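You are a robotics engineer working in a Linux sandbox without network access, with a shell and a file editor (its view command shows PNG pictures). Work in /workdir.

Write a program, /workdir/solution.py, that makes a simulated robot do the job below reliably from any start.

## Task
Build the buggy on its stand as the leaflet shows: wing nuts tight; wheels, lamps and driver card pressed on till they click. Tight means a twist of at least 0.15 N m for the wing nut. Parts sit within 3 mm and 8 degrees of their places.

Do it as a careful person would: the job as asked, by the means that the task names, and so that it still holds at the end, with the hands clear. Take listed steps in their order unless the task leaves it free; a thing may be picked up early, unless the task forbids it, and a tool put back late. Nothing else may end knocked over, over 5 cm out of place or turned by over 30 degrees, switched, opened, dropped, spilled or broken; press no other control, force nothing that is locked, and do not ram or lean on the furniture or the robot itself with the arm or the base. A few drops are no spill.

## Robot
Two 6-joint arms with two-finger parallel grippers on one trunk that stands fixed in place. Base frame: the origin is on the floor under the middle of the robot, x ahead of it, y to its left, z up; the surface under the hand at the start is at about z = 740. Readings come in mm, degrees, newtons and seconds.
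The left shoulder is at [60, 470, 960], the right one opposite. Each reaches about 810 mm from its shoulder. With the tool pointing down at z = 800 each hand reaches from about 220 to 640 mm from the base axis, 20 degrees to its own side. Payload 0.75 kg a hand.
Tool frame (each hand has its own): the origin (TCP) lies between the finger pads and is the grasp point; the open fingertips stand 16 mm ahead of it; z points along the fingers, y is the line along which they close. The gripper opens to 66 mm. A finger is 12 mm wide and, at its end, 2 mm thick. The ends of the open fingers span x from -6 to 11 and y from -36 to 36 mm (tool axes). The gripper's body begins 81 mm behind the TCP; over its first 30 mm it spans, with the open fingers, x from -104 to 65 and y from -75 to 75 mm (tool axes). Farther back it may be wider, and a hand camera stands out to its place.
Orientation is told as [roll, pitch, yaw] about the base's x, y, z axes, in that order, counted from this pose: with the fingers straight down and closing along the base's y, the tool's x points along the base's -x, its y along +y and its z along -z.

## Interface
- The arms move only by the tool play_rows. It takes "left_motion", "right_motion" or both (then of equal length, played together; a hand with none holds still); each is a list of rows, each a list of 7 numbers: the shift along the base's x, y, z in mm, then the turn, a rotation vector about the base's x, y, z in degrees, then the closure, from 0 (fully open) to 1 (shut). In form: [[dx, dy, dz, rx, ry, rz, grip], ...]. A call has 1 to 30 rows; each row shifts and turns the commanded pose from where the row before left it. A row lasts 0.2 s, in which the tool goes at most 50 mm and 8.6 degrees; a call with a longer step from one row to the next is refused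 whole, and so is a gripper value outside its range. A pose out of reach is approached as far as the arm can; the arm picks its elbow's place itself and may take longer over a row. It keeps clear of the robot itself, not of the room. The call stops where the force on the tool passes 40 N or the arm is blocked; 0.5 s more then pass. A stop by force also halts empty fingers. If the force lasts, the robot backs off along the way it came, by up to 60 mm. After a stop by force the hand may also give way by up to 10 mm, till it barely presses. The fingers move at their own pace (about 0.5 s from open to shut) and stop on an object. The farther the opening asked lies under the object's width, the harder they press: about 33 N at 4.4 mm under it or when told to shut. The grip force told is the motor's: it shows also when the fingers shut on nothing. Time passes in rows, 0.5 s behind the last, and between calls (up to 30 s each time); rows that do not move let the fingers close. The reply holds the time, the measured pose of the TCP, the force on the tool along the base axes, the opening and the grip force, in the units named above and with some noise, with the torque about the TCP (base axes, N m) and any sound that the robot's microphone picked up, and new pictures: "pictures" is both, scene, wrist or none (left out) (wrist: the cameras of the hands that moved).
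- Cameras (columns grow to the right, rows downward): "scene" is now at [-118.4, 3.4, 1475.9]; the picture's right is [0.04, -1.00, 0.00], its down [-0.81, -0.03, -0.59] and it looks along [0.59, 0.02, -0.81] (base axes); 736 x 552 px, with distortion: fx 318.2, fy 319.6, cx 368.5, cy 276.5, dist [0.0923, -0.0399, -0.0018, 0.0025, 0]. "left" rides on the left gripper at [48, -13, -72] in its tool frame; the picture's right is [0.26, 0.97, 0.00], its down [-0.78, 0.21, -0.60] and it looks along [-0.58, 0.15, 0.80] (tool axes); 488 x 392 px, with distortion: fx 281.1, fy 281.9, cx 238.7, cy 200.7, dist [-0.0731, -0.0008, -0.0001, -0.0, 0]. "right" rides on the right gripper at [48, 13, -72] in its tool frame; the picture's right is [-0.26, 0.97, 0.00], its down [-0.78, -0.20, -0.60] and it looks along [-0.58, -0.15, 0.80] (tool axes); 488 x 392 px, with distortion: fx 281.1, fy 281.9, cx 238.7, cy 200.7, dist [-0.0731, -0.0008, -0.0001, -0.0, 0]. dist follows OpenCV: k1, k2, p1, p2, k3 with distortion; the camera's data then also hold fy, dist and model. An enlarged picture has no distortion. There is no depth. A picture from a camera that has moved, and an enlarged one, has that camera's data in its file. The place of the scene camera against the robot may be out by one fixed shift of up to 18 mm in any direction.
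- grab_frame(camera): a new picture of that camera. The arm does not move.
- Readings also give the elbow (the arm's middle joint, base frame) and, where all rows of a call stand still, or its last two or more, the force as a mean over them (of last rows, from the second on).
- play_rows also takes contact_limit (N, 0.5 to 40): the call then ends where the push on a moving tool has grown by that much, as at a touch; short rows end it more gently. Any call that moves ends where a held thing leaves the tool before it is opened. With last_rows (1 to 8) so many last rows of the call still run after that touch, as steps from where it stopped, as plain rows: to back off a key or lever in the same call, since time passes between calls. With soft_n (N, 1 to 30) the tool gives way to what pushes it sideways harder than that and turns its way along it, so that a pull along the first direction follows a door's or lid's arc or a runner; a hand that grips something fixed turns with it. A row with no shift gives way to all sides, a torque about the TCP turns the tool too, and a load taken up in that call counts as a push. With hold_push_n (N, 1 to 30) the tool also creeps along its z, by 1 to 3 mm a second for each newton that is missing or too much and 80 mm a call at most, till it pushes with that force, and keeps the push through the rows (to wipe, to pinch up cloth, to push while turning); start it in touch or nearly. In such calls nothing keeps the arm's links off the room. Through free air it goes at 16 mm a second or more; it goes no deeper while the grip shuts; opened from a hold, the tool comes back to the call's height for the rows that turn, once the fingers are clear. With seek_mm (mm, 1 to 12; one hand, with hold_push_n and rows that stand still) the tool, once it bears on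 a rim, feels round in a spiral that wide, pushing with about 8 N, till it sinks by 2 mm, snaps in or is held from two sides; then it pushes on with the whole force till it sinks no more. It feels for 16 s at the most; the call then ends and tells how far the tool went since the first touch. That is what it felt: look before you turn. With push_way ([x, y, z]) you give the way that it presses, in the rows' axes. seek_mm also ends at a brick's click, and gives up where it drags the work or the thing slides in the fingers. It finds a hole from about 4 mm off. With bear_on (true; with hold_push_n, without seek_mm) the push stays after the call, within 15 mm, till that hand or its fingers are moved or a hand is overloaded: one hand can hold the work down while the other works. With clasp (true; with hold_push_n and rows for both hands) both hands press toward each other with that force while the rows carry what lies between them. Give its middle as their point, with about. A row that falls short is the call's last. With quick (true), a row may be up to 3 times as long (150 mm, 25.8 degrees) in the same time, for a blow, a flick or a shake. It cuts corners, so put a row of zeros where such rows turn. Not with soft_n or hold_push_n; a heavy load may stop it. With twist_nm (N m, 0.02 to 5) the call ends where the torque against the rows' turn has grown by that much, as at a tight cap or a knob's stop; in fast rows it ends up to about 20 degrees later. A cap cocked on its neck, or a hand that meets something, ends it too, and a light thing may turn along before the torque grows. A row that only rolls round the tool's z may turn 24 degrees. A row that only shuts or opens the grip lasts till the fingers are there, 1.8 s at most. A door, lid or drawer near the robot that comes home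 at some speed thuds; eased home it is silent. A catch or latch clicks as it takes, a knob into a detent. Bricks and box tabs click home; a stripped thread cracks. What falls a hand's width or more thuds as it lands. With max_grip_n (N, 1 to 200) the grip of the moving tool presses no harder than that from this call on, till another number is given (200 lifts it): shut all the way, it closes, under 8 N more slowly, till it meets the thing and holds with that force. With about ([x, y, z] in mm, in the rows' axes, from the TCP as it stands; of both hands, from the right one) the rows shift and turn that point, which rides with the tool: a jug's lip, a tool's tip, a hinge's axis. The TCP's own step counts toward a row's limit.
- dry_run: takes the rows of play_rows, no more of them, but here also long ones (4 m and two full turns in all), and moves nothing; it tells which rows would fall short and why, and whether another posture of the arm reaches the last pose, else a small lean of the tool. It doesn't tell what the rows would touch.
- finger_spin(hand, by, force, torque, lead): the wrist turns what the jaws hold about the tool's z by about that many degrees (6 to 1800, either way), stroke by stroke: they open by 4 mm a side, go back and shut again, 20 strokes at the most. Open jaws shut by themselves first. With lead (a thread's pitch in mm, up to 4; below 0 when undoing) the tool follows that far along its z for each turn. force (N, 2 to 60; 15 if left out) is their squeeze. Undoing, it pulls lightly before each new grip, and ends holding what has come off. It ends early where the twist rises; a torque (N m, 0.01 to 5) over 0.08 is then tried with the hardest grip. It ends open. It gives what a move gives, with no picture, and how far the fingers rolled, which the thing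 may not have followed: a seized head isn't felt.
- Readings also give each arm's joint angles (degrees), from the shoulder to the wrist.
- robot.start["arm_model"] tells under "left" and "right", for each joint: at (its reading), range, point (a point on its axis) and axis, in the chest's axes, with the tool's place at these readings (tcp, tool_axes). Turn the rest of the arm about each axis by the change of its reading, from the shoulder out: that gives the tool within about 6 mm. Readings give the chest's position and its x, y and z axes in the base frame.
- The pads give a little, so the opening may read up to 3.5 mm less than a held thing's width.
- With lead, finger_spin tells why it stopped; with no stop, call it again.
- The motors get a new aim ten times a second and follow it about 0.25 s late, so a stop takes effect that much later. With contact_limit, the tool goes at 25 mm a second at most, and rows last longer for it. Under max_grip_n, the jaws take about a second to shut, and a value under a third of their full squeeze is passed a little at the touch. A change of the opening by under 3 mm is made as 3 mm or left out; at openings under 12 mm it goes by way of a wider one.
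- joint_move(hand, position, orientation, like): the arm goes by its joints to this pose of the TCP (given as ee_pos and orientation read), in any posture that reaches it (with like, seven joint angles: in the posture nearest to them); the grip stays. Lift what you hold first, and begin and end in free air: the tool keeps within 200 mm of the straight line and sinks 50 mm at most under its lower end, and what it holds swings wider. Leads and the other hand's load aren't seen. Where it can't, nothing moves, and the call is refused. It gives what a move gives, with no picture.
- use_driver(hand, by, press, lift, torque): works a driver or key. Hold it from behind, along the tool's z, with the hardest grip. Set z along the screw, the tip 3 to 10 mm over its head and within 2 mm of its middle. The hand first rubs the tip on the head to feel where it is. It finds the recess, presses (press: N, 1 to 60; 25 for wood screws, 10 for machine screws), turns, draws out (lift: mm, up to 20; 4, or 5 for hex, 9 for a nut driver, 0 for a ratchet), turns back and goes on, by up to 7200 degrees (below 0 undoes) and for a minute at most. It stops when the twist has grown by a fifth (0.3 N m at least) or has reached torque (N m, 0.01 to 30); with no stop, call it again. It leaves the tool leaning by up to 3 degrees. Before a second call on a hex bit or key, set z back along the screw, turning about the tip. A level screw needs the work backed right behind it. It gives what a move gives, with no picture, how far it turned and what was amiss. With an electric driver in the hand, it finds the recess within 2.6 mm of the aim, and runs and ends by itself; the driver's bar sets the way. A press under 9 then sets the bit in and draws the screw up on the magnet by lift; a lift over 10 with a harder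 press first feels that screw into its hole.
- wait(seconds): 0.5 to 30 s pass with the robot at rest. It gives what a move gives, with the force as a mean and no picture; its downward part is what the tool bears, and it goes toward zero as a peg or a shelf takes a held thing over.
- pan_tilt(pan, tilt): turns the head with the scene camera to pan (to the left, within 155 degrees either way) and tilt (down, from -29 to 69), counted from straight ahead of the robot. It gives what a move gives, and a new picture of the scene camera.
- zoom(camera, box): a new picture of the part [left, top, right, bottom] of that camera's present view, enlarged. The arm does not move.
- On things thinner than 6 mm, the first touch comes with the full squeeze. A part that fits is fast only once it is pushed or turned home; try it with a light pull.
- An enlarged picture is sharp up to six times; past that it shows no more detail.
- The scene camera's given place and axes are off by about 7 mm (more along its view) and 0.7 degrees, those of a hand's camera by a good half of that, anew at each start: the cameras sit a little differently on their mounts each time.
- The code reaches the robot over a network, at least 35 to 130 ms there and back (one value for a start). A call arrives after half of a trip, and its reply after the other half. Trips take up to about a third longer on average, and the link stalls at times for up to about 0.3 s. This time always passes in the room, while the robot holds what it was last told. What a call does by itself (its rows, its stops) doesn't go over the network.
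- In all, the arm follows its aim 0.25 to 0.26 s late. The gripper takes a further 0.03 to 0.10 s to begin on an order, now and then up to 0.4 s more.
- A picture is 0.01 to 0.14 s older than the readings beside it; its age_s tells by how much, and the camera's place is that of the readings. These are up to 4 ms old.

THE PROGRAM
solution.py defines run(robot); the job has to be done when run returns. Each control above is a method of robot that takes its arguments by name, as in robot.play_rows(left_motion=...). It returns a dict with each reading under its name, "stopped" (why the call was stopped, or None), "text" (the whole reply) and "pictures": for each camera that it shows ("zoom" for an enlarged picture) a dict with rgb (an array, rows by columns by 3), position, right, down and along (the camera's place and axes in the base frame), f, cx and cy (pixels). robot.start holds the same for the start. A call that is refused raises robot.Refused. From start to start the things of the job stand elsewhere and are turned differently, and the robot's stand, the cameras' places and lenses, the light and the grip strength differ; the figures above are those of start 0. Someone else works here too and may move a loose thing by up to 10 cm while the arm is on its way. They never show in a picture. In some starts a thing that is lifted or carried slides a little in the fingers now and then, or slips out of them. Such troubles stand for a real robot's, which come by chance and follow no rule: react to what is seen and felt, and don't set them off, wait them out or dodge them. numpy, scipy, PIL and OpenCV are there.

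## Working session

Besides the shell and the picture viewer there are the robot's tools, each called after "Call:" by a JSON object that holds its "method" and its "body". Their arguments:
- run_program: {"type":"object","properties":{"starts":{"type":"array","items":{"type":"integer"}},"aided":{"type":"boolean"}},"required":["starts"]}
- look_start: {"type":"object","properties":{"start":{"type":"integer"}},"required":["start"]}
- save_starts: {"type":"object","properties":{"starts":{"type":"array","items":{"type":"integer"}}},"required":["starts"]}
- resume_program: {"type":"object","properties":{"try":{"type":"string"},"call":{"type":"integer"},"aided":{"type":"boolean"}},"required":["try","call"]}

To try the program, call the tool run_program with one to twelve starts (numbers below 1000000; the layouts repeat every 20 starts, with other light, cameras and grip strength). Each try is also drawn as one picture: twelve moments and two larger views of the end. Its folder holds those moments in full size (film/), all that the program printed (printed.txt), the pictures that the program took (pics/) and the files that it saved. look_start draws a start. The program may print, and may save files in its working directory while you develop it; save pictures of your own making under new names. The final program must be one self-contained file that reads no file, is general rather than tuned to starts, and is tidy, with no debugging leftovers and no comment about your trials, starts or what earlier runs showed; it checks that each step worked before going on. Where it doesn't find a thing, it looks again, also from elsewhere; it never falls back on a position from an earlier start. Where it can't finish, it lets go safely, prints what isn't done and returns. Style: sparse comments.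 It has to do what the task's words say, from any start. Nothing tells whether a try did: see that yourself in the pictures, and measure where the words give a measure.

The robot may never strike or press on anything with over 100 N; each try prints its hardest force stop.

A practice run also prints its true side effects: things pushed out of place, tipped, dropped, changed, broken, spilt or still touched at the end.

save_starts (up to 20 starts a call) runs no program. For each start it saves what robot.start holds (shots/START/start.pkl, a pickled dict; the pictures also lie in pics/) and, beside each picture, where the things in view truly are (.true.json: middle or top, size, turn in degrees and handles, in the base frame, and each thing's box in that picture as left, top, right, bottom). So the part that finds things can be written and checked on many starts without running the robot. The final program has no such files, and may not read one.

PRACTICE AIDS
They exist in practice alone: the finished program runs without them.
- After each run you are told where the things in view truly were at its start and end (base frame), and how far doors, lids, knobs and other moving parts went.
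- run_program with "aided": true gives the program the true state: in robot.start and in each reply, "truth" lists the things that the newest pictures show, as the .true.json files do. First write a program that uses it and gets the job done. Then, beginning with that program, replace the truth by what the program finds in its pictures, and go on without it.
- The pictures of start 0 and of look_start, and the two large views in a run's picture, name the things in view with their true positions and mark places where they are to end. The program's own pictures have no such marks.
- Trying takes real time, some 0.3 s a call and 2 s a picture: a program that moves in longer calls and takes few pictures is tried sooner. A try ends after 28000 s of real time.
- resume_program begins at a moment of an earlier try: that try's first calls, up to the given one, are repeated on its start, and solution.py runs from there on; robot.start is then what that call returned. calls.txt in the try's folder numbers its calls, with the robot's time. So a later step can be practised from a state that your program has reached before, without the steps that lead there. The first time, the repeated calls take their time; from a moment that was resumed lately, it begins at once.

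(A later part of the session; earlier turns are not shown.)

```bash
cd /workdir; ls; wc -l src/*; cat src/81_fit.py
```

```text
__pycache__
build.py
cfg.json
crop.py
dev.py
dev0.py
dev1.py
dev2.py
e1.py
e10.py
e11.py
e2.py
e3.py
e4.py
e5.py
e6.py
e7.py
e8.py
e9.py
e_a.py
e_b.py
e_c.py
e_d.py
e_e.py
e_f.py
ed.py
est.py
kin.py
lib.py
pics
plot.py
pmodel.py
r
runs
shots
show.py
solution.py
src
start0
t1.py
t10.py
t11.py
t12.py
t13.py
t14.py
t15.py
t16.py
t17.py
t18.py
t19.py
t2.py
t20.py
t21.py
t22.py
t23.py
t23f.py
t24.py
t25.py
t26.py
t27.py
t28.py
t29.py
t3.py
t30.py
t31.py
t32.py
t33.py
t34.py
t35.py
t36.py
t37.py
t38.py
t39.py
t4.py
t40.py
t41.py
t42.py
t43.py
t44.py
t45.py
t46.py
t47.py
t48.py
t49.py
t5.py
t50.py
t51.py
t52.py
t53.py
t54.py
t55.py
t56.py
t57.py
t58.py
t59.py
t6.py
t60.py
t61.py
t62.py
t63.py
t64.py
t65.py
t66.py
t67.py
t68.py
t69.py
t7.py
t70.py
t71.py
t72.py
t73.py
t74.py
t75.py
t76.py
t77.py
t78.py
t79.py
t8.py
t80.py
t81.py
t82.py
t83.py
t84.py
t85.py
t86.py
t87.py
t88.py
t89.py
t9.py
t90.py
t91.py
t92.py
t93.py
t94.py
t95.py
t96.py
t97.py
t98.py
t99.py
t_ed.py
tmp
tools_m.py
x_cal.py
    78 src/10_math.py
   120 src/20_solids.py
   206 src/30_vision.py
   191 src/40_models.py
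   116 src/45_hand.py
   271 src/50_find.py
   236 src/60_plan.py
   421 src/70_arm.py
   164 src/75_cell.py
   202 src/80_skills.py
   338 src/81_fit.py
   146 src/82_screw.py
   103 src/83_board.py
   133 src/90_main.py
  2725 total
# ---------------------------------------------------------------- fitting parts

# A part that seems to stand out of its seat by less than this is home.
HOME = 2.8


class Thumb:
    """A free hand's fingertips, to push along `way` on the handiest of some points."""
    POSTURES = np.array([about_z(yaw) @ about_y(-lean) @ DOWN @ about_z(roll) for lean in (0, 12, 25, 38, 50, 62)
                         for yaw in range(0, 360 if lean else 1, 15) for roll in range(0, 360, 30)])

    def __init__(self, cell, arms, points, way, opening=0.0, clear=4.0):
        self.way, self.opening, R = way, opening, self.POSTURES
        corners = vec(*[(x, s * (opening / 2 + 1.5), 0) for x in (-5, 5) for s in BOTH])
        past = (way @ R @ corners.T).max(1)
        T, found = np.tile(np.eye(4), (len(R), 1, 1)), []
        for rank, point in enumerate(points):
            T[:, :3, :3], T[:, :3, 3] = R, point - R @ TIP - np.outer(past, way)
            for arm in arms:
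                cost = strain(arm, T) + 1.5 * (1 - R[:, :, 2] @ way) + 0.3 * past + 0.1 * rank
                found += [(cost[i], arm, T[i].copy()) for i in np.argsort(cost)[:3000 // len(points)] if np.isfinite(cost[i])]
        best, things = (np.inf,), cell.obstacles()
        for cost, arm, T in sorted(found, key=lambda f: f[0]):
            if cost > best[0]:
                break
            other, before = cell.other(arm), shifted(T, -way * clear)
            short = clear - hand_room(before, opening, things, 1, clear)
            busy = other.part or other.braced is not None
            apart = hand_room(before, opening, other.body() + [(PALM, other.tool)], 0, 110) if busy and short < 3 else 110
            if short < 3 and apart > 30:
                best = min(best, (cost + 0.35 * short ** 1.5 + (110 - apart) / 40, arm, T), key=lambda b: b[0])
        if len(best) == 1:
            raise Trouble('no fingertip gets to where it has to press')
        self.arm, self.T = best[1:]
        dev.note('thumb', self.arm.name, best[0], apply(self.T, TIP), 'lean', angle(self.T[:3, 2], -Z))  #dev

    def come(self):
        arm, way, T = self.arm, self.way, self.T
        arm.closure = 1 - self.opening / WIDE
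        arm.travel(shifted(T, Z * 16 - way * 14))
        arm.look()
        arm.glide(shifted(T, -way * 14), shifted(T, -way * 7), pace=6)
        arm.look()
        arm.glide(shifted(T, -way * 3), pace=4)
        arm.settle(shifted(T, -way * 2), -way)
        arm.creep(way * 3.5)
        dev.note('thumb off', between(T, arm.tool, apply(T, TIP)))  #dev

    def push(self, force):
        return self.arm.push(force, apply(self.T, TIP))

    def leave(self):
        self.arm.relax()
        self.arm.glide(shifted(self.T, -self.way * 12), shifted(self.T, Z * 18 - self.way * 16), pace=8)


def press(cell, arm, way, at, room, most):
    """Pushes ever harder till something clicks or the hand has gone on by `room`."""
    clicks, start = cell.clicks, apply(arm.tool, TIP)
    for force in range(3, most + 1, 3):
        stopped = arm.push(way * force, at)
        dev.note('push', force, 'gone', apply(arm.tool, TIP) - start, 'F', arm.force)  #dev
        if stopped or cell.clicks > clicks or force > 3 and (apply(arm.tool, TIP) - start) @ way > room:
            break
    arm.relax()


def hold_board(cell, arm, x):
    """Sets the fingertips of a free hand on the mat."""
    edge = TABLE_TOP.lo[0] + cell.table[0, 3]
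    for ys in ((215, 180, 250, 290), (330, 360, 300)):
        spots = [vec(max(x + dx, edge), y * arm.side, 0) for dx in (0, -25, 25, -50, -75) for y in ys]
        try:
            helper = Thumb(cell, [arm], spots, -Z, clear=9)
            helper.come()
            return helper
        except Trouble as trouble:  #dev
            dev.note('TROUBLE helper', trouble); arm.rise()  #dev
        except Trouble:
            arm.rise()
    raise Trouble('the board cannot be held')


def press_level(cell, arm, way, room):
    """Presses a wheel on till it clicks. The board lies loose, so the other hand holds it; the chassis is kept from rising."""
    clicks, at, level = cell.clicks, arm.load[:3, 3], apply(arm.tool, TIP)[2]
    helper, hold, down = hold_board(cell, cell.other(arm), at[0]), 0.0, 6.0 * arm.pulls(way)
    start = apply(arm.tool, TIP) - apply(helper.arm.tool, TIP)
    for force in range(3, 31, 3):
        hold = np.clip(hold + 0.8 * (28 - helper.arm.force[2]), 5, 22)
        if helper.push(-Z * hold - way * np.clip(force - 6, 0, 16) / 2) or cell.clicks > clicks:
            break
        stopped, tip = arm.push(way * force - Z * (down + force / 8), at), apply(arm.tool, TIP)
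        dev.note('push', force, 'down', down, 'hold', hold, 'gone', tip - apply(helper.arm.tool, TIP) - start, 'rise', tip[2] - level, 'F', arm.force, helper.arm.force, apply(helper.arm.tool, TIP) - apply(helper.T, TIP))  #dev
        if stopped or cell.clicks > clicks or (tip - apply(helper.arm.tool, TIP) - start) @ way > room + 6:
            break
        down = min(down + 3 * max(tip[2] - level - 0.4, 0), 13)
    arm.relax()
    helper.leave()


def nearest_goal(kind, goal, T):
    """The pose nearest to T in which a part is at its goal."""
    best = max(goal @ kind.twins, key=lambda U: np.trace(U[:3, :3].T @ T[:3, :3]))
    if kind.axis is not None or kind is NUT:
        axis = best[:3, :3] @ (Z if kind is NUT else kind.axis)
        best = motion(np.r_[0, 0, 0, axis * (between(best, T)[3:] @ axis)], best[:3, 3]) @ best
    return best


class Fitting:
    """Brings the part in an arm's hand into its seat. Heights count from where it enters, against the seat's way."""

    def __init__(self, cell, arm, seat, leg):
        self.cell, self.arm, self.seat, self.way = cell, arm, seat, seat.way
        self.goal, self.leave, self.planned = shifted(leg.to, seat.way * seat.drop), leg.leave, arm.grasp
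        self.end, self.unseen, self.lost, self.entered, self.turn = seat.drop - seat.travel, 0, 0, False, 0.0
        inward = self.goal[:3, :3].T @ self.way
        self.keys = seat.kind.keys + inward * (seat.kind.shape.points @ inward).max()

    @property
    def target(self):
        return motion(np.r_[0, 0, 0, self.way * self.turn], apply(self.goal, self.keys.mean(0))) @ self.goal

    def at(self, height, aside=0.0):
        return shifted(self.target, aside - self.way * (self.seat.travel + height)) @ self.arm.grasp

    @property
    def offsets(self):
        return apply(self.arm.load, self.keys) - apply(self.target, self.keys) + self.way * self.seat.travel

    @property
    def height(self):
        return float(-self.offsets.mean(0) @ self.way)

    def state(self, tag):  #dev
        off = self.offsets  #dev
        dev.note('  ', tag, 'aside', (off - np.outer(off @ self.way, self.way)).mean(0), 'h', -off @ self.way, 'turn', between(self.goal, self.arm.load)[3:], 'F', self.arm.force)  #dev

    def measure(self):
        cell, arm, kind = self.cell, self.arm, self.seat.kind
        view = arm.look()
        self.unseen = 0 if follow_load(cell, arm, view) else self.unseen + 1
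        self.lost = 0 if view.sure else self.lost + 1
        chassis = follow_chassis(cell, arm, view)
        self.goal = nearest_goal(kind, chassis @ self.seat.T, arm.load)
        dev.snap(view, arm.body()[2:] + [(CHASSIS, chassis)], [t for t in cell.things() if t[0] is not CHASSIS] + arm.body()[:2], 'ins')  #dev
        self.state('seen')  #dev

    def check_grasp(self):
        """A part that has slid in the fingers may no longer reach its seat."""
        arm = self.arm
        if self.unseen > 2 or self.lost > 1:
            self.cell.failures.append((arm, self.at(self.end)))
            raise Trouble(f'the {self.seat.name} is not seen at its seat')
        if norm(between(self.planned, arm.grasp, apply(arm.grasp, TIP)) * (1, 1, 1, 0.3, 0.3, 0.3)) > 3:
            T, self.planned = self.at(self.end), arm.grasp
            leave = stance(arm, T, arm.width, arm.body(T)[2:], self.cell.obstacles(), self.way, 3 - self.end, HELD)
            if leave is None:
                raise Trouble(f'the {self.seat.name} has slid in the fingers')
            self.leave = leave

    def come(self):
        self.arm.travel(shifted(self.at(8), Z * 14))
        self.measure()

    def enter(self):
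        """Tries lightly, again and again, till the part has gone in."""
        arm, way, depth = self.arm, self.way, self.seat.ledge + 1.2
        for attempt in range(20):
            self.check_grasp()
            slant = arm.slant(self.goal[:3, 3], way, BOTH[attempt // 6 % 2])
            aside = np.cross(way, self.cell.rng.normal(size=3)) * min(0.9, 0.07 * attempt)
            if len(self.keys) > 1:
                self.turn = self.cell.rng.normal() * min(1.1, 0.11 * attempt) / norm(self.keys[1] - self.keys[0]) / RAD
            lift = [shifted(arm.tool, -way * 5)] if self.height < 3 else []
            arm.glide(*lift, self.at(0, aside - slant * 8), self.at(0, aside - slant * 4.5), pace=5)
            self.state('glide')  #dev
            if attempt % 3 == 0:
                self.measure()
            for _ in range(3):
                if self.height > 2.2:
                    arm.creep(arm.onward(aside - slant * max(1.4, self.height - 4) - self.offsets.mean(0), slant))
                    self.state('creep')  #dev
            step = arm.onward(aside - self.offsets.mean(0), slant)
            miss = self.offsets + step - aside
            if self.height > -depth and np.linalg.norm(np.cross(miss, way), axis=1).max() > self.seat.room + 0.6:
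                continue
            arm.creep(step + way * (depth + 2))
            self.state('stroke')  #dev
            if self.height < -depth:
                self.measure()
                if self.height < -depth and not self.lost and self.lower():
                    dev.note('ENTERED', self.seat.name, attempt)  #dev
                    self.entered = True
                    return
        self.cell.failures.append((arm, self.at(self.end)))
        raise Trouble(f'the {self.seat.name} does not go in')

    def lower(self):
        """Slides the part on as far as it goes freely. If it jams, draws it out again."""
        for beyond, short in ((1.5, 1.5), (3, 2), (4, 2.5)):
            self.arm.glide(self.at(self.end - beyond), pace=4)
            self.measure()
            if self.height < self.end + (4 if self.seat.click else short):
                return True
            if self.height > -1.6:
                break
        self.draw_back(3)
        return False

    def draw_back(self, height):
        self.arm.glide(shifted(self.arm.tool, -self.way * max(height - self.height, 1)), pace=4)


def insert(cell, arm, seat, leg):
    part, fitting, clicks = arm.part, Fitting(cell, arm, seat, leg), cell.clicks
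    fitting.come()
    try:
        fitting.enter()
        dev.checkpoint(cell, 'entered', fitting=fitting, arm=arm)  #dev
        room = fitting.height - fitting.end + 4.5
        if seat.kind is WHEEL and cell.clicks == clicks:
            press_level(cell, arm, seat.way, room)
        elif seat.click and cell.clicks == clicks:
            press(cell, arm, seat.way, arm.load[:3, 3], room, 27)
    except Trouble as trouble:
        # A part that has gone in, or has left the fingers here, is looked for in its seat.
        dev.note('trouble in insert', trouble)  #dev
        arm.relax()
        if arm.part and not fitting.entered:
            fitting.draw_back(8)
            raise
    part.T = nearest_goal(seat.kind, cell.chassis @ seat.T, arm.load)
    part.seat, seat.part = seat, part
    try:
        let_go(arm, fitting.leave)
    finally:
        seat.fast = seat.click and cell.clicks > clicks


def standing_out(cell, arm, seat):
    """Looks at a part in its seat. Returns how well it is seen, and by how much it stands out."""
    part, way, view, found = seat.part, seat.way, arm.look(), []
    goal = nearest_goal(seat.kind, follow_chassis(cell, arm, view) @ seat.T, part.T)
    for height in np.arange(0, seat.travel + 3, 4):
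        T = shifted(goal, -way * height)
        fit = track(view, [(seat.kind.shape, T)], cell.things(part) + arm.body(), T[:3, 3], spread(0.8 + abs(way), 1.5), 300)
        off = apply(fit.M @ T, seat.kind.outline) - apply(goal, seat.kind.outline)
        out = float((-off @ way).mean() + (-off @ way).max()) / 2
        dev.note('PLACED', seat.name, between(goal, fit.M @ T), 'out', out, fit.quality, fit.points)  #dev
        if fit.quality > 0.38 and fit.points > 20 and norm(np.cross(off.mean(0), way)) < 2.5 and out > -3.5:
            found.append((fit.quality - 0.06 * (height > 0), out))
            if fit.quality > 0.6:
                break
    dev.snap(view, [(seat.kind.shape, shifted(goal, -way * max(found, default=(0, 0))[1]))], cell.things(part) + arm.body(), 'placed')  #dev
    return max(found, default=(0, 0))


def examine(cell, arm, seat):
    """By how much a part stands out of its seat, seen from where the hand is and if need be from elsewhere."""
    part, home = seat.part, seat.travel if seat.kind is NUT else HOME
    seen = [standing_out(cell, arm, seat)]
    for arm in (arm, cell.other(arm)):
        if not any(quality > 0.48 and out < home for quality, out in seen):
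            T = cell.vantage(arm, part.centre, 170)[0]
            if T is not None:
                arm.travel(T)
                seen.append(standing_out(cell, arm, seat))
    quality, out = max(seen, key=lambda s: s[0] - 0.1 * (s[1] > home))
    if not quality or out > max(home, seat.travel - 2):
        part.T, part.seat, seat.part, seat.fast = shifted(part.T, -seat.way * out), None, None, False
        raise Trouble(f'the {seat.name} is not in its seat')
    return out


def press_home(cell, seat, out):
    """Presses on a part that stands out of its seat or has not clicked. Returns the arm that did."""
    kind, way, part, clicks = seat.kind, seat.way, seat.part, cell.clicks
    goal, part.T = part.T, shifted(part.T, -way * max(out, 0))
    centre = apply(part.T, kind.keys.mean(0))
    spot = centre + way * (((apply(part.T, kind.shape.points) - centre) @ way).min() if kind is not MAST else 0)
    try:
        thumb = Thumb(cell, cell.arms, [spot + Z * -0.7 * (kind is LAMP)], way, 5.0 * (kind is LAMP))
        thumb.come()
    finally:
        part.T = goal
    press(cell, thumb.arm, way, spot, out + 8, 30 if seat.click else 9)
    thumb.leave()
    seat.fast = seat.fast or seat.click and cell.clicks > clicks
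    return thumb.arm


def press_wheel(cell, seat, out):
    """Takes a wheel that has not clicked by its tyre again, and presses it on. Returns the arm that did."""
    part, goal, clicks = seat.part, seat.part.T, cell.clicks
    part.T = shifted(goal, -seat.way * max(out, 0))
    try:
        leg = make_plan(cell, part, seat)
        if not leg:
            raise Trouble(f'there is no way to take the {seat.name}')
        arm, take = leg.arm, leg.take
        arm.closure = 1 - take.opening / WIDE
        arm.travel(shifted(take.T, take.back * 28 + Z * 8))
        arm.look()
        close_on(cell, arm, part, leg)
        try:
            press_level(cell, arm, seat.way, out + 4.5)
        finally:
            arm.relax()
            let_go(arm, take)
    finally:
        part.T, seat.fast = goal, cell.clicks > clicks
    return arm


def seat_chassis(cell, arm):
    """A level push may leave the chassis riding on a wall of its stand; then it is nudged back. Returns the arm last used."""
    for _ in range(5):
        fit = fit_chassis(cell, arm, arm.look(), spread((0.8, 1.5, 1.2), (1.5, 0.5, 1.2)))
        T = fit.M @ cell.chassis
        side = 1 if T[2, 1] > 0 else -1
        dev.note('RISE', apply(T, Y * 46 * side)[2] - ON_STAND[2, 3], side)  #dev
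        if fit.quality > 0.4 and fit.points > 100:
            if apply(T, Y * 46 * side)[2] < ON_STAND[2, 3] + 2.1:
                break
            ends = sorted((apply(T, vec(x, 46 * side, 3.5)) for x in (15, -15)), key=lambda p: -side * p[1])
            thumb = Thumb(cell, cell.arms, ends[:1], -side * Y)
            thumb.come()
            thumb.arm.creep(thumb.way * (side * ends[0][1] - 44))
            thumb.push(thumb.way * 4)
            dev.note('NUDGED', between(thumb.T, thumb.arm.tool), thumb.arm.force)  #dev
            thumb.leave()
            arm = thumb.arm
        above = cell.vantage(arm, ON_STAND[:3, 3] + cell.rng.uniform(-30, 30, 3) * (1, 1, 0), 200)[0]
        if above is not None:
            arm.travel(above)
    return arm
```

```bash
cd /workdir; cat src/75_cell.py; cat src/90_main.py
```

```text
# ---------------------------------------------------------------- the workplace

KINDS = [MOTOR, WHEEL, BAR, CARD, LAMP, MAST, BATTERY, BUMPER, NUT]


class Cell:
    """The robot, and what is known of the things before it."""

    def __init__(self, robot):
        self.robot, self.bearings, self.chassis, self.table = robot, None, ON_STAND, np.eye(4)
        self.parts, self.seats, self.clicks = [], make_seats(), 0
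        self.failures, self.ghosts, self.landmark, self.rng = [], [], None, np.random.default_rng(0)
        self.arms = [Arm(self, 'left', 1, robot.start), Arm(self, 'right', -1, robot.start)]

    def call(self, name, **args):
        try:
            reply = getattr(self.robot, name)(**args)
        except self.robot.Refused as refusal:
            dev.count(None)  #dev
            raise Trouble(f'{name} was refused: {refusal}')
        dev.count(reply)  #dev
        # A pop is a part that comes unclicked.
        heard = str(reply.get('heard'))
        self.clicks += heard.count('snap') + heard.count('click') - heard.count('pop')
        if 'left_ee_pos' in reply:
            self.reply = reply  #dev
            for arm in self.arms:
                arm.hear(reply)
                if reply['stopped']:
                    # Any stop makes both arms aim at where they are.
                    arm.aim, arm.synced, arm.braced = arm.read, False, None
        return reply

    def other(self, arm):
        return self.arms[arm is self.arms[0]]

    def fixed(self):
        return [(BOARD, np.eye(4)), (CHASSIS, self.chassis)]

    def things(self, but=None):
        held = [but] + [arm.part for arm in self.arms]
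        return self.fixed() + [(p.kind.shape, p.T) for p in self.parts if p not in held] + [(TABLE_TOP, self.table)]

    def obstacles(self, but=None):
        return self.things(but) + [(ROOM, self.table), (TRUNK, inv(self.bearings.board()))]

    def loose(self, kind):
        return [p for p in self.parts if p.kind is kind and not p.seat]

    def overview(self):
        """A sharp view of the whole board from the head, with both arms out of the way."""
        for arm in self.arms:
            if not arm.parked:
                arm.park()
        for pan, tilt in ((3, 48), (-8, 42), (12, 54)):
            pic = self.call('pan_tilt', pan=pan, tilt=tilt)['pictures']['scene']
            whole = View(pic)
            board = mat_pose(whole)
            if board is not None:
                break
        else:
            raise Trouble('the mat is not to be seen')
        rows = (-225 + np.clip(self.table[0, 3], 0, 35), -9), (215 + max(self.table[0, 3] - 50, 0), 90)
        uv = whole.project(apply(board, [(x, y, z) for x, z in rows for y in (-560, 580)]))[0]
        lo, hi = np.maximum(uv.min(0), 0), np.minimum(uv.max(0), (whole.w, whole.h))
        size = vec(4 / 3, 1) * max(hi[1] - lo[1], (hi[0] - lo[0]) / 3.8)
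        boxes = [np.r_[x, lo[1], x + size[0], min(lo[1] + size[1], whole.h)] for x in np.linspace(lo[0], hi[0] - size[0], 3)]
        view = mosaic([self.call('zoom', camera='scene', box=[int(n) for n in b])['pictures']['zoom'] for b in boxes])
        camera, view.T = view.T, inv(board) @ view.T
        for prior in (spread(6, (0.8, 0.8, 0.6)), spread(2, 0.3)):
            view.T = inv(track(view, self.fixed(), [], vec(0, 0, 0), prior, 900).M) @ view.T
        self.notice(camera @ inv(view.T))
        return view

    def notice(self, board):
        """Takes in where the head sees the board, which may have slid since it last did."""
        if self.bearings is None:
            self.bearings = Bearings(board)
        elif norm(between(self.landmark[0], board) * (1, 1, 0, 0, 0, 4)) > 4:
            dev.note('BOARD SLID', between(self.landmark[0], board))  #dev
            self.bearings.shift(board @ inv(self.landmark[0]) @ self.landmark[1])
            behind = motion(between(np.eye(4), inv(board) @ self.landmark[0]) * (1, 1, 0, 0, 0, 1), vec(0, 0, 0))
            self.table = behind @ self.table
            for part in self.parts:
                if (abs(part.centre[:2]) > MAT).any():
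                    part.T = behind @ part.T
        self.landmark = board, self.bearings.board()

    def slid(self, shift):
        self.landmark = self.landmark[0], self.bearings.board()
        self.notice(self.landmark[0] @ pose(shift))

    def lacking(self, kind):
        return sum(s.kind is kind and not s.part for s in self.seats) - len(self.loose(kind))

    def perched(self, part):
        """Whether a part is thought to lie on the chassis, where the head cannot tell it."""
        over = (abs(apply(inv(self.chassis), part.centre)[:2]) < CHASSIS.hi[:2]).all()
        return over and all(norm(part.centre - p) > 12 for kind, p in self.ghosts if kind is part.kind)

    def survey(self):
        """Finds the loose parts anew."""
        view = self.overview()
        before, self.parts = self.parts, [p for p in self.parts if p.seat or self.perched(p)]
        finder = Finder(view, self.things(), vec(0, 0, 0), 750)
        for kind in filter(self.lacking, KINDS):
            ghosts = [p for k, p in self.ghosts if k is kind]
            found = finder.find(kind, self.lacking(kind), ghosts)
            if 0 < len(found) < self.lacking(kind):
                found += finder.find(kind, self.lacking(kind) - len(found), ghosts)
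            # A part that the head does not see well may still lie where a hand saw it.
            ranked = [(p.sure, p) for p in found] + [(Part.SURE * (p.sure == 1), p) for p in before if p.kind is kind and not p.seat]
            for _, part in sorted(ranked, key=lambda r: -r[0]):
                if self.lacking(kind) and all(norm(part.centre - p) > 12 for p in ghosts + [p.centre for p in self.parts]):
                    self.parts.append(part)
        dev.note('survey', [(n, round(s, 2)) for n, s in getattr(finder, 'last', [])], 'LACKING', [k.name for k in KINDS if self.lacking(k)])  #dev
        dev.snap(view, self.things()[2:], self.fixed(), 'survey')  #dev

    def sweep(self):
        """Looks over the board with the hands' cameras for the parts that the head does not see well."""
        for part in [p for p in self.parts if not p.seat and p.sure < Part.SURE]:
            if not inspect(self, self.arms, part):
                self.parts.remove(part)
        for arm in self.arms[::-1]:
            for x, y in ((-150, 150), (-150, 390), (60, 440), (90, 220), (-20, 300), (120, 40)):
                point = vec(x, y * arm.side, 0) + self.rng.uniform(-25, 25, 3) * (1, 1, 0)
                T = self.vantage(arm, point, 250)[0] if any(map(self.lacking, KINDS)) else None
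                if T is not None:
                    arm.travel(T)
                    view = arm.look()
                    finder = Finder(view, self.things() + arm.body(), point, 190)
                    for kind in filter(self.lacking, KINDS):
                        for part in finder.find(kind, self.lacking(kind), least=0.55):
                            self.parts += [part] * follow_part(self, arm, view, part, 1, 3)
                    dev.note('sweep', point, [(n, round(s, 2)) for n, s in getattr(finder, 'last', [])])  #dev
                    dev.snap(view, self.things()[2:], self.fixed() + arm.body(), 'sweep')  #dev
        if any(map(self.lacking, KINDS)):
            self.ghosts = []

    def vantage(self, arm, point, far):
        """An easy tool pose from which the hand's camera sees a point at that distance, and its cost."""
        towards = point - inv(arm.board)[:3] @ vec(60, 470 * arm.side, 960, 1)
        bearing, sight = math.atan2(towards[1], towards[0]) / RAD, unit(TIP + Z * 25 - arm.mount[:3, 3])
        found = []
        for yaw in (bearing, bearing - 45, bearing + 45):
            for lean in (0, 15, 30, 45, 60):
                for roll in (0, 45, -45, 90, -90, 160):
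                    R = about_z(yaw) @ about_y(-lean) @ DOWN @ about_z(roll)
                    T = pose(point - R @ (arm.mount[:3, 3] + sight * far), R)
                    found.append((float(strain(arm, T)) + norm(between(arm.tool, T)[3:]) / 150, len(found), T))
        for cost, _, T in sorted(found):
            if np.isfinite(cost) and hand_room(T, WIDE, self.obstacles(), 0, 20) > 15:
                return T, cost
        return None, np.inf

    def orient(self, arm):
        """Lets an arm find its bearings by the chassis."""
        for far in (260, 200, 320):
            T = self.vantage(arm, apply(self.chassis, vec(-40, 0, 0)), far)[0]
            if T is not None:
                arm.travel(T)
                if arm.look().sure and arm.look().sure:
                    return
        raise Trouble(f'the {arm.name} hand does not see the chassis')
# ---------------------------------------------------------------- the job

def lay_aside(cell, part, worth=np.inf):
    """Moves a part to a free spot, if taking it costs less than `worth`. Returns whether it did."""
    leg = make_plan(cell, part, None)
    if not leg or leg.take.cost >= worth:
        return False
    put_aside(cell, pick(cell, part, None, leg).arm)
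    return True


def make_room(cell, part, take=None):
    """Lays a loose part aside that is next to this one, or that crowds the fingers at `take`. Returns whether it did."""
    others = [p for p in cell.parts if not p.seat and p is not part and norm(p.centre - part.centre) < 70]
    if take:
        others = [p for p in others if p.kind is not MAST and hand_room(take.T, take.opening, [(p.kind.shape, p.T)]) < 2]
    others.sort(key=lambda p: (p.kind is MAST, norm(p.centre - part.centre)))
    return any(lay_aside(cell, other, take.cost if take else np.inf) for other in others)


def choose(cell, seat):
    """The part to fetch for a seat, and the first leg of its way."""
    if not cell.loose(seat.kind):
        cell.sweep()
    goal = (cell.chassis @ seat.T)[:3, 3]
    for effort in range(3):
        for part in sorted(cell.loose(seat.kind), key=lambda p: norm(p.centre - goal)):
            if effort == 1 and not inspect(cell, cell.arms, part):
                raise Trouble(f'the {part.kind.name} is not where it was')
            if effort == 2 or sum(norm(apply(T, TIP) - part.centre) < 40 for _, T in cell.failures) > 1:
                make_room(cell, part)
            leg = make_plan(cell, part, seat)
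            if make_room(cell, part, leg.take) if leg else (effort or cell.perched(part)) and lay_aside(cell, part):
                leg = make_plan(cell, part, seat)
            if leg:
                return part, leg
    raise Trouble(f'no {seat.kind.name} is to be had')


def mount(cell, seat):
    """Brings a part into a seat. Returns the arm that did."""
    part, leg = choose(cell, seat)
    for _ in range(5):
        begun = pick(cell, part, seat, leg)
        arm, leg = begun.arm, make_plan(cell, part, seat, begun.arm)
        if leg and leg.last:
            insert(cell, arm, seat, leg)
            return arm
        if begun.last or not leg:
            cell.failures.append((arm, begun.leave.T))
        if leg:
            set_down(cell, arm, leg.to, leg.leave)
        else:
            put_aside(cell, arm)
        leg = make_plan(cell, part, seat)
    raise Trouble(f'the {part.kind.name} cannot be held as its seat demands')


def fasten(cell, arm, seat):
    """Sees that the part in a seat is all the way home, and clicked or tight."""
    for _ in range(3):
        if seat.kind is WHEEL:
            arm = seat_chassis(cell, arm)
        out = examine(cell, arm, seat)
        if seat.kind is NUT:
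            seat.part.T = shifted(nearest_goal(NUT, cell.chassis @ seat.T, seat.part.T), Z * out)
            return Spanner(cell, seat).tighten()
        if seat.fast if seat.click else out < HOME:
            return
        arm = (press_wheel if seat.kind is WHEEL else press_home)(cell, seat, out)
    raise Trouble(f'the {seat.name} does not go home')


def clear_hands(cell):
    for arm in cell.arms:
        arm.rise()
    for arm in cell.arms:
        if arm.part:
            put_aside(cell, arm)


def persist(cell, step, tries):
    """Does a step; after any trouble clears the hands, looks at the board anew and tries again."""
    for attempt in range(tries):
        try:
            if attempt and cell.bearings:
                clear_hands(cell)
                cell.survey()
            step()
            return True
        except (Trouble, ValueError) as trouble:
            print('trouble:', trouble)
            dev.note('TROUBLE', trouble)  #dev
    return False


def begin(cell):
    if not cell.parts:
        cell.survey()
        for arm in cell.arms:
            arm.calibrate(cell.robot.start)
    for arm in cell.arms[::-1]:
        cell.orient(arm)
    cell.sweep()
    dev.checkpoint(cell, 'start')  #dev
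    if any(map(cell.lacking, KINDS)):
        raise Trouble('not all parts are found')


def fill(cell, seat):
    arm = cell.arms[0] if seat.part else mount(cell, seat)
    dev.checkpoint(cell, 'in ' + seat.name)  #dev
    fasten(cell, arm, seat)


def withdraw(cell):
    clear_hands(cell)
    put_back(cell)
    for arm in cell.arms:
        arm.park()


def run(robot):
    if dev.run(robot, globals()): return  #dev
    cell = Cell(robot)
    todo = list(cell.seats)
    persist(cell, lambda: begin(cell), 3)
    if cell.bearings:
        persist(cell, lambda: draw_near(cell), 5)
        while todo and persist(cell, lambda: fill(cell, todo[0]), 8):
            todo.pop(0)
        persist(cell, lambda: withdraw(cell), 3)
    print('not done: ' + ', '.join(seat.name for seat in todo) if todo else 'the buggy is built')
```

```bash
cd /workdir; cat src/80_skills.py; grep -n "def make_wheel" -A32 src/40_models.py; grep -n "steady" src/*.py
```

```text
# ---------------------------------------------------------------- taking and leaving parts

def follow_part(cell, arm, view, part, shift, turn, search=0):
    """Refines the pose of a part that lies free, and looks for it as far round as `search`. Returns whether it is seen."""
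    kind, around = part.kind, cell.things(part) + arm.body()
    finder = Finder(view, around, part.centre, search)
    layers = finder.layers(kind)

    def flat(T):
        return max(R[2, :3] @ T[2, :3] for R in kind.rests) > math.cos(5 * RAD)

    def refine(T, shift, turn, handicap):
        prior = leeway(kind, flat(T), shift, turn)
        fit = track(view, [(kind.shape, T)], around, apply(T, kind.shape.centre), prior, 300)
        score = fit.quality + 0.6 * min(0.5, finder.match(layers, *finder.stencil(kind, fit.M @ T)))
        dev.note('part', kind.name, between(part.T, fit.M @ T), fit.quality, fit.points, handicap, flat(T), score)  #dev
        return (score - handicap) * (fit.points > 20), fit.M @ T

    fits = [refine(part.T, shift, turn, 0)]
    if search and fits[0][0] < 0.85:
        fits += [refine(shifted(part.T, about_z(yaw) @ X * 8), shift, turn, 0.03) for yaw in range(0, 360, 60)]
    if search and max(f[0] for f in fits) < 1.05:
        for T in [finder.judge(kind, layers, part.T)[1]] + [found.T for found in finder.find(kind, 1)]:
            near = norm(apply(T, kind.shape.centre) - part.centre) < 25 and kind.turn(part.T, T) < 100
            handicap = (0.03 if near else 0.1) + 0.12 * (flat(part.T) and not flat(T))
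            fits += [refine(T, size, 3 * size, handicap) for size in (1, 3)]
    score, T = max(fits, key=lambda f: f[0])
    dev.snap(view, [(kind.shape, T)], around, 'part')  #dev
    if score > 0.7:
        part.T, part.sure = T, 1
    return score > 0.7


def inspect(cell, arms, part):
    """Looks for a part from a little way off. Returns whether it is there."""
    (T, _), arm = min(((cell.vantage(arm, part.centre, 220), arm) for arm in arms), key=lambda v: v[0][1])
    if T is not None:
        arm.travel(T)
        if follow_part(cell, arm, arm.look(), part, 3, 8, 150):
            return True
    cell.ghosts.append((part.kind, part.centre))
    return False


def regain(cell, arm, part):
    """Finds a part that should lie before the hand."""
    if not follow_part(cell, arm, arm.look(), part, 3, 8, 120) and not inspect(cell, [arm], part):
        raise Trouble(f'the {part.kind.name} is not where it was')


def follow_load(cell, arm, view, doubt=0.7):
    """Refines the pose of the part in the hand, which may have slid since it was taken. Returns whether it is seen there."""
    kind, tool, fits = arm.part.kind, arm.tool, []
    tip = apply(tool, TIP)
    sight = unit(tip - view.T[:3, 3])
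    for size, handicap in ((doubt, 0), (4, 0.07)):
        prior = spread((size, 0.3, size), vec(1, 3, 0.6) * size, tool[:3, :3])
        # A part's size in the picture tells its distance poorly.
        prior[:3] -= 0.5 * np.outer(sight, sight) @ prior[:3]
        fit = track(view, [(kind.shape, tool @ inv(arm.taken))], cell.things() + arm.body()[:2], tip, prior, 300)
        grasp = arm.taken @ inv(tool) @ inv(fit.M) @ tool
        slid = norm(between(inv(arm.taken), inv(grasp), TIP) * (1, 1, 1, 0.3, 0.3, 0.3))
        dev.note('load', between(inv(arm.taken), inv(grasp), TIP), fit.quality, fit.points, slid)  #dev
        if fit.quality > (0.55 if handicap else 0.33) and fit.points > 20:
            fits.append((fit.quality - handicap, grasp, grasp if handicap else arm.taken))
            if fit.quality > 0.7 and slid < 2 * size:
                break
    if fits:
        arm.grasp, arm.taken = max(fits, key=lambda f: f[0])[1:]
    return bool(fits)


def fit_chassis(cell, arm, view, prior):
    movers = [(CHASSIS, cell.chassis)] + [(p.kind.shape, p.T) for p in cell.parts if p.seat and p.kind in (MOTOR, BAR)]
    around = [(shape, T) for shape, T in cell.things() if not any(T is U for _, U in movers)] + arm.body()
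    fit = track(view, movers, around, ON_STAND[:3, 3], prior, 600)
    dev.note('chassis', between(ON_STAND, fit.M @ cell.chassis), fit.quality, fit.points)  #dev
    return fit


def follow_chassis(cell, arm, view):
    """The chassis has a little play on its stand. Returns its pose as this view shows it."""
    fit = fit_chassis(cell, arm, view, spread((0.5, 0.5, 0.25), (0.15, 0.15, 0.7)))
    if fit.quality < 0.3:
        return cell.chassis
    seen = fit.M @ cell.chassis
    play = vec(0.6, 0.6, 0, 0, 0, 1.8)
    kept = motion(np.clip(between(ON_STAND, seen), -play, play), ON_STAND[:3, 3]) @ ON_STAND
    for part in cell.parts:
        if part.seat:
            part.T = kept @ inv(cell.chassis) @ part.T
    cell.chassis = kept
    return seen


def goals_of(cell, seat):
    goal = shifted(cell.chassis @ seat.T, -seat.way * seat.drop)
    return [goal @ pose(R=R) for R in turns(Z, 15, 180 if seat.kind is NUT else 1)]


def make_plan(cell, part, seat, arm=None, near=None):
    """The first leg of a part's way to its seat or, with no seat, to a free spot on the mat."""
    def shun(arm, T, node):
        cost = sum(6 for a, U in cell.failures if a is arm and norm(between(T, U) * (1, 1, 1, 0.3, 0.3, 0.3)) < 8)
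        return cost + (0 if near is None or node else min(1.5, norm(between(near, T)) / 15))

    arms, things = [arm, cell.other(arm)] if arm else cell.arms, cell.obstacles(part)
    ends = (goals_of(cell, seat), seat.way, seat.travel - seat.drop) if seat else (free_spots(part.kind, things, part.centre),)
    for spare in (1.0, HELD):
        leg = Planner(part.kind, arms, things, arm and (arm.grasp, arm.width), shun, spare).plan(part.T, *ends)
        if leg:
            return leg
    return None


def pick(cell, part, seat, leg):
    """Takes a part in the way that suits its seat. Returns the leg that it has begun."""
    for _ in range(5):
        if leg is None:
            break
        arm, take, grasp = leg.arm, leg.take, inv(part.T) @ leg.take.T
        dev.note('leg', part.kind.name, arm.name, leg.cost, leg.last, 'lean', angle(take.T[:3, 2], -Z), 'open', take.opening, take.back)  #dev
        arm.closure = 1 - take.opening / WIDE
        over = shifted(take.T, take.back * 28 + Z * 8)
        if norm(between(arm.tool, over)) > 12:
            arm.travel(over)
        regain(cell, arm, part)
        there, T = norm(between(arm.tool, over)) < 40, part.T @ grasp
        if norm(between(take.T, T)) < 8 and not there:
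            # The part is there, but hidden from a hand that comes this way.
            cell.failures.append((arm, take.T))
        elif norm(between(take.T, T)) < 8:
            for spare in (1.0, HELD):
                leg.take = stance(arm, T, leg.width, [(part.kind.shape, part.T)], cell.obstacles(part), spare=spare)
                if leg.take and leg.take.cost < take.cost + 1.5:
                    pinch(cell, arm, part, leg)
                    return leg
        leg = make_plan(cell, part, seat, near=take.T)
        if leg and leg.arm is arm and norm(between(take.T, leg.take.T)) < 14 and there:
            pinch(cell, arm, part, leg)
            return leg
    raise Trouble(f'there is no way to take the {part.kind.name}')


def close_on(cell, arm, part, leg):
    take, grasp = leg.take, inv(part.T) @ leg.take.T
    arm.closure = 1 - take.opening / WIDE
    arm.glide(shifted(take.T, take.back * 22), shifted(take.T, take.back * 9))
    if not follow_part(cell, arm, arm.look(), part, 1.2, 3):
        cell.failures.append((arm, take.T))
        raise Trouble(f'the {part.kind.name} is not where it was')
    T = part.T @ grasp
    arm.glide(shifted(T, take.back * 1.5), pace=4)
    placed = arm.settle(T, take.back) < 3.5
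    dev.note('pinch off', between(T, arm.tool))  #dev
    off = apply(inv(T), apply(arm.tool, TIP)) - TIP
    if placed:
        arm.grip(0)
    dev.note('width', arm.opening, leg.width)  #dev
    if not leg.width - 4.5 < arm.opening < leg.width + 2.5:
        arm.grip(take.opening)
        arm.glide(shifted(arm.tool, take.back * 30))
        cell.failures.append((arm, take.T))
        raise Trouble(f'the {part.kind.name} was not caught')
    arm.part, arm.width, part.sure = part, leg.width, 0
    arm.grasp = arm.taken = grasp @ pose(off * (1, 0, 1)) @ inv(leg.skew)


def pinch(cell, arm, part, leg):
    close_on(cell, arm, part, leg)
    lifted, things = shifted(arm.tool, Z * (18 if part.kind is MAST else 8)), cell.obstacles()
    up = max((Z, leg.take.back), key=lambda way: min(hand_room(shifted(lifted, way * d), leg.width, things, 1, 2) for d in (7, 14, 22)))
    arm.glide(lifted, shifted(lifted, up * 22), pace=8)
    view = arm.look()
    follow_load(cell, arm, view, 1.3)
    arm.taken = arm.grasp
    dev.snap(view, arm.body()[2:], cell.things() + arm.body()[:2], 'held')  #dev


def let_go(arm, stance):
    arm.part = None
    arm.grip(stance.opening)
    arm.glide(shifted(arm.tool, stance.back * 8), shifted(arm.tool, stance.back * 30), pace=8)


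def set_down(cell, arm, to, stance):
    part = arm.part
    arm.travel(shifted(to, Z * 22) @ arm.grasp)
    follow_load(cell, arm, arm.look())
    arm.glide(shifted(to, Z * 6) @ arm.grasp, shifted(to, Z * -0.5) @ arm.grasp, pace=5)
    part.T = settle(part.kind, arm.load, cell.things(part))[0]
    let_go(arm, stance)
    regain(cell, arm, part)


def put_aside(cell, arm):
    """Lays the part in the hand on a free spot, or else back where it was taken."""
    part, things = arm.part, cell.obstacles(arm.part)
    leg = Planner(part.kind, [arm], things, (arm.grasp, arm.width)).plan(part.T, free_spots(part.kind, things, part.centre))
    if leg:
        return set_down(cell, arm, leg.to, leg.leave)
    return set_down(cell, arm, part.T, Stance(None, min(arm.width + 10, WIDE), Z, 0))
119:def make_wheel():
120-    solids = [rod((0, 0), 6.8, -8.9, 8.8, RED, 'y', sides=16), rod((0, 0), 22.4, 5.5, 8.9, RED, 'y', sides=32),
121-              rod((0, 0), 3.2, -8.92, -8.8, (60, 18, 20), 'y', sides=12, trust=0.5)]
122-    for k in range(12):
123-        t = (k + np.linspace(0, 1, 4)) * 30 * RAD
124-        arc = np.c_[np.cos(t), np.sin(t)]
125-        solids.append(prism(np.r_[arc * 26.05, arc[[3, 0]] * 22.3], -7.8, 7.8, TYRE, 'y', curved=True))
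126-    return Kind('wheel', solids, [rot(X * -90), np.eye(3), rot(X * 87)], 1, [((0, 0, 0), X, 52, 4)], turns(Y, 15), axis=Y)
127-
128-
129-def make_lamp():
130-    solids = [rod((0, 0), 6.9, 0, 8.85, (198, 196, 192)),
131-              lathe((0, 0), [(6.85, 8.85), (6.5, 12), (5.55, 15), (3.6, 17), (1, 17.8)], AMBER, sides=16)]
132-    pinches = [((0, 0, 7.5), Y, 14, 1.5), ((0, 0, 8.9), Z, 17.8, 2.5)]
133-    return Kind('lamp', solids, [np.eye(3), rot(Y * 90)], 2, pinches, turns(Z, 15), axis=Z)
134-
135-
136-def make_card():
137-    solids = [block(0, 0, 0.8, 15, 0, 42.2, GREEN), block(0, 0, 6, 10, 22, 39.9, (66, 66, 72))]
138-    solids += [block(0, k * 4.08, 0.83, 1.3, 0.9, 9.1, GOLD, trust=0.5) for k in range(-3, 4)]
139-    pinches = [((0, 0, 31), X, 12, 1.5)] + [((0, 0, z), Y, 30, past) for z in (31, 24) for past in (0.7, 2, 3.6)]
140-    return Kind('driver card', solids, [rot(Y * 90), rot(Y * 103), rot(X * 90)], 1, pinches, turns(Z, 180),
141-                keys=[(0, 15, 0), (0, -15, 0)], shiny=True, spikes=[(0, s * 14, 41.3, 0.8) for s in BOTH])
142-
143-
144-def make_battery():
145-    solids = [rounded(-8.65, 8.65, 13.1, 0, 44.3, 0.65, (30, 36, 48)), block(0, 0, 8.68, 12.4, 30.8, 43.6, (30, 115, 70))]
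146-    solids += [rod((0, s * 6.5), 3.4, 44.3, 47.7, (130, 128, 126), sides=12) for s in BOTH]
147-    pinches = [((0, 0, z), axis, width, 1) for z in (24, 36) for axis, width in ((X, 17.4), (Y, 26.2))]
148-    return Kind('battery', solids, [np.eye(3), rot(Y * 90), rot(X * 90)], 3, pinches, turns(Z, 180),
149-                keys=[(0, 13, 0), (0, -13, 0)], shiny=True)
150-
151-
src/40_models.py:68:    rests: the ways it lies on a flat, of which the first `steady` are fit to set it down in.
src/40_models.py:74:    def __init__(self, name, solids, rests, steady, pinches, twins=(np.eye(3),), axis=None, keys=((0, 0, 0),), **looks):
src/40_models.py:75:        self.name, self.steady, self.pinches, self.axis = name, steady, pinches, axis
src/60_plan.py:107:    for rest, R in enumerate(kind.rests[:kind.steady]):
```

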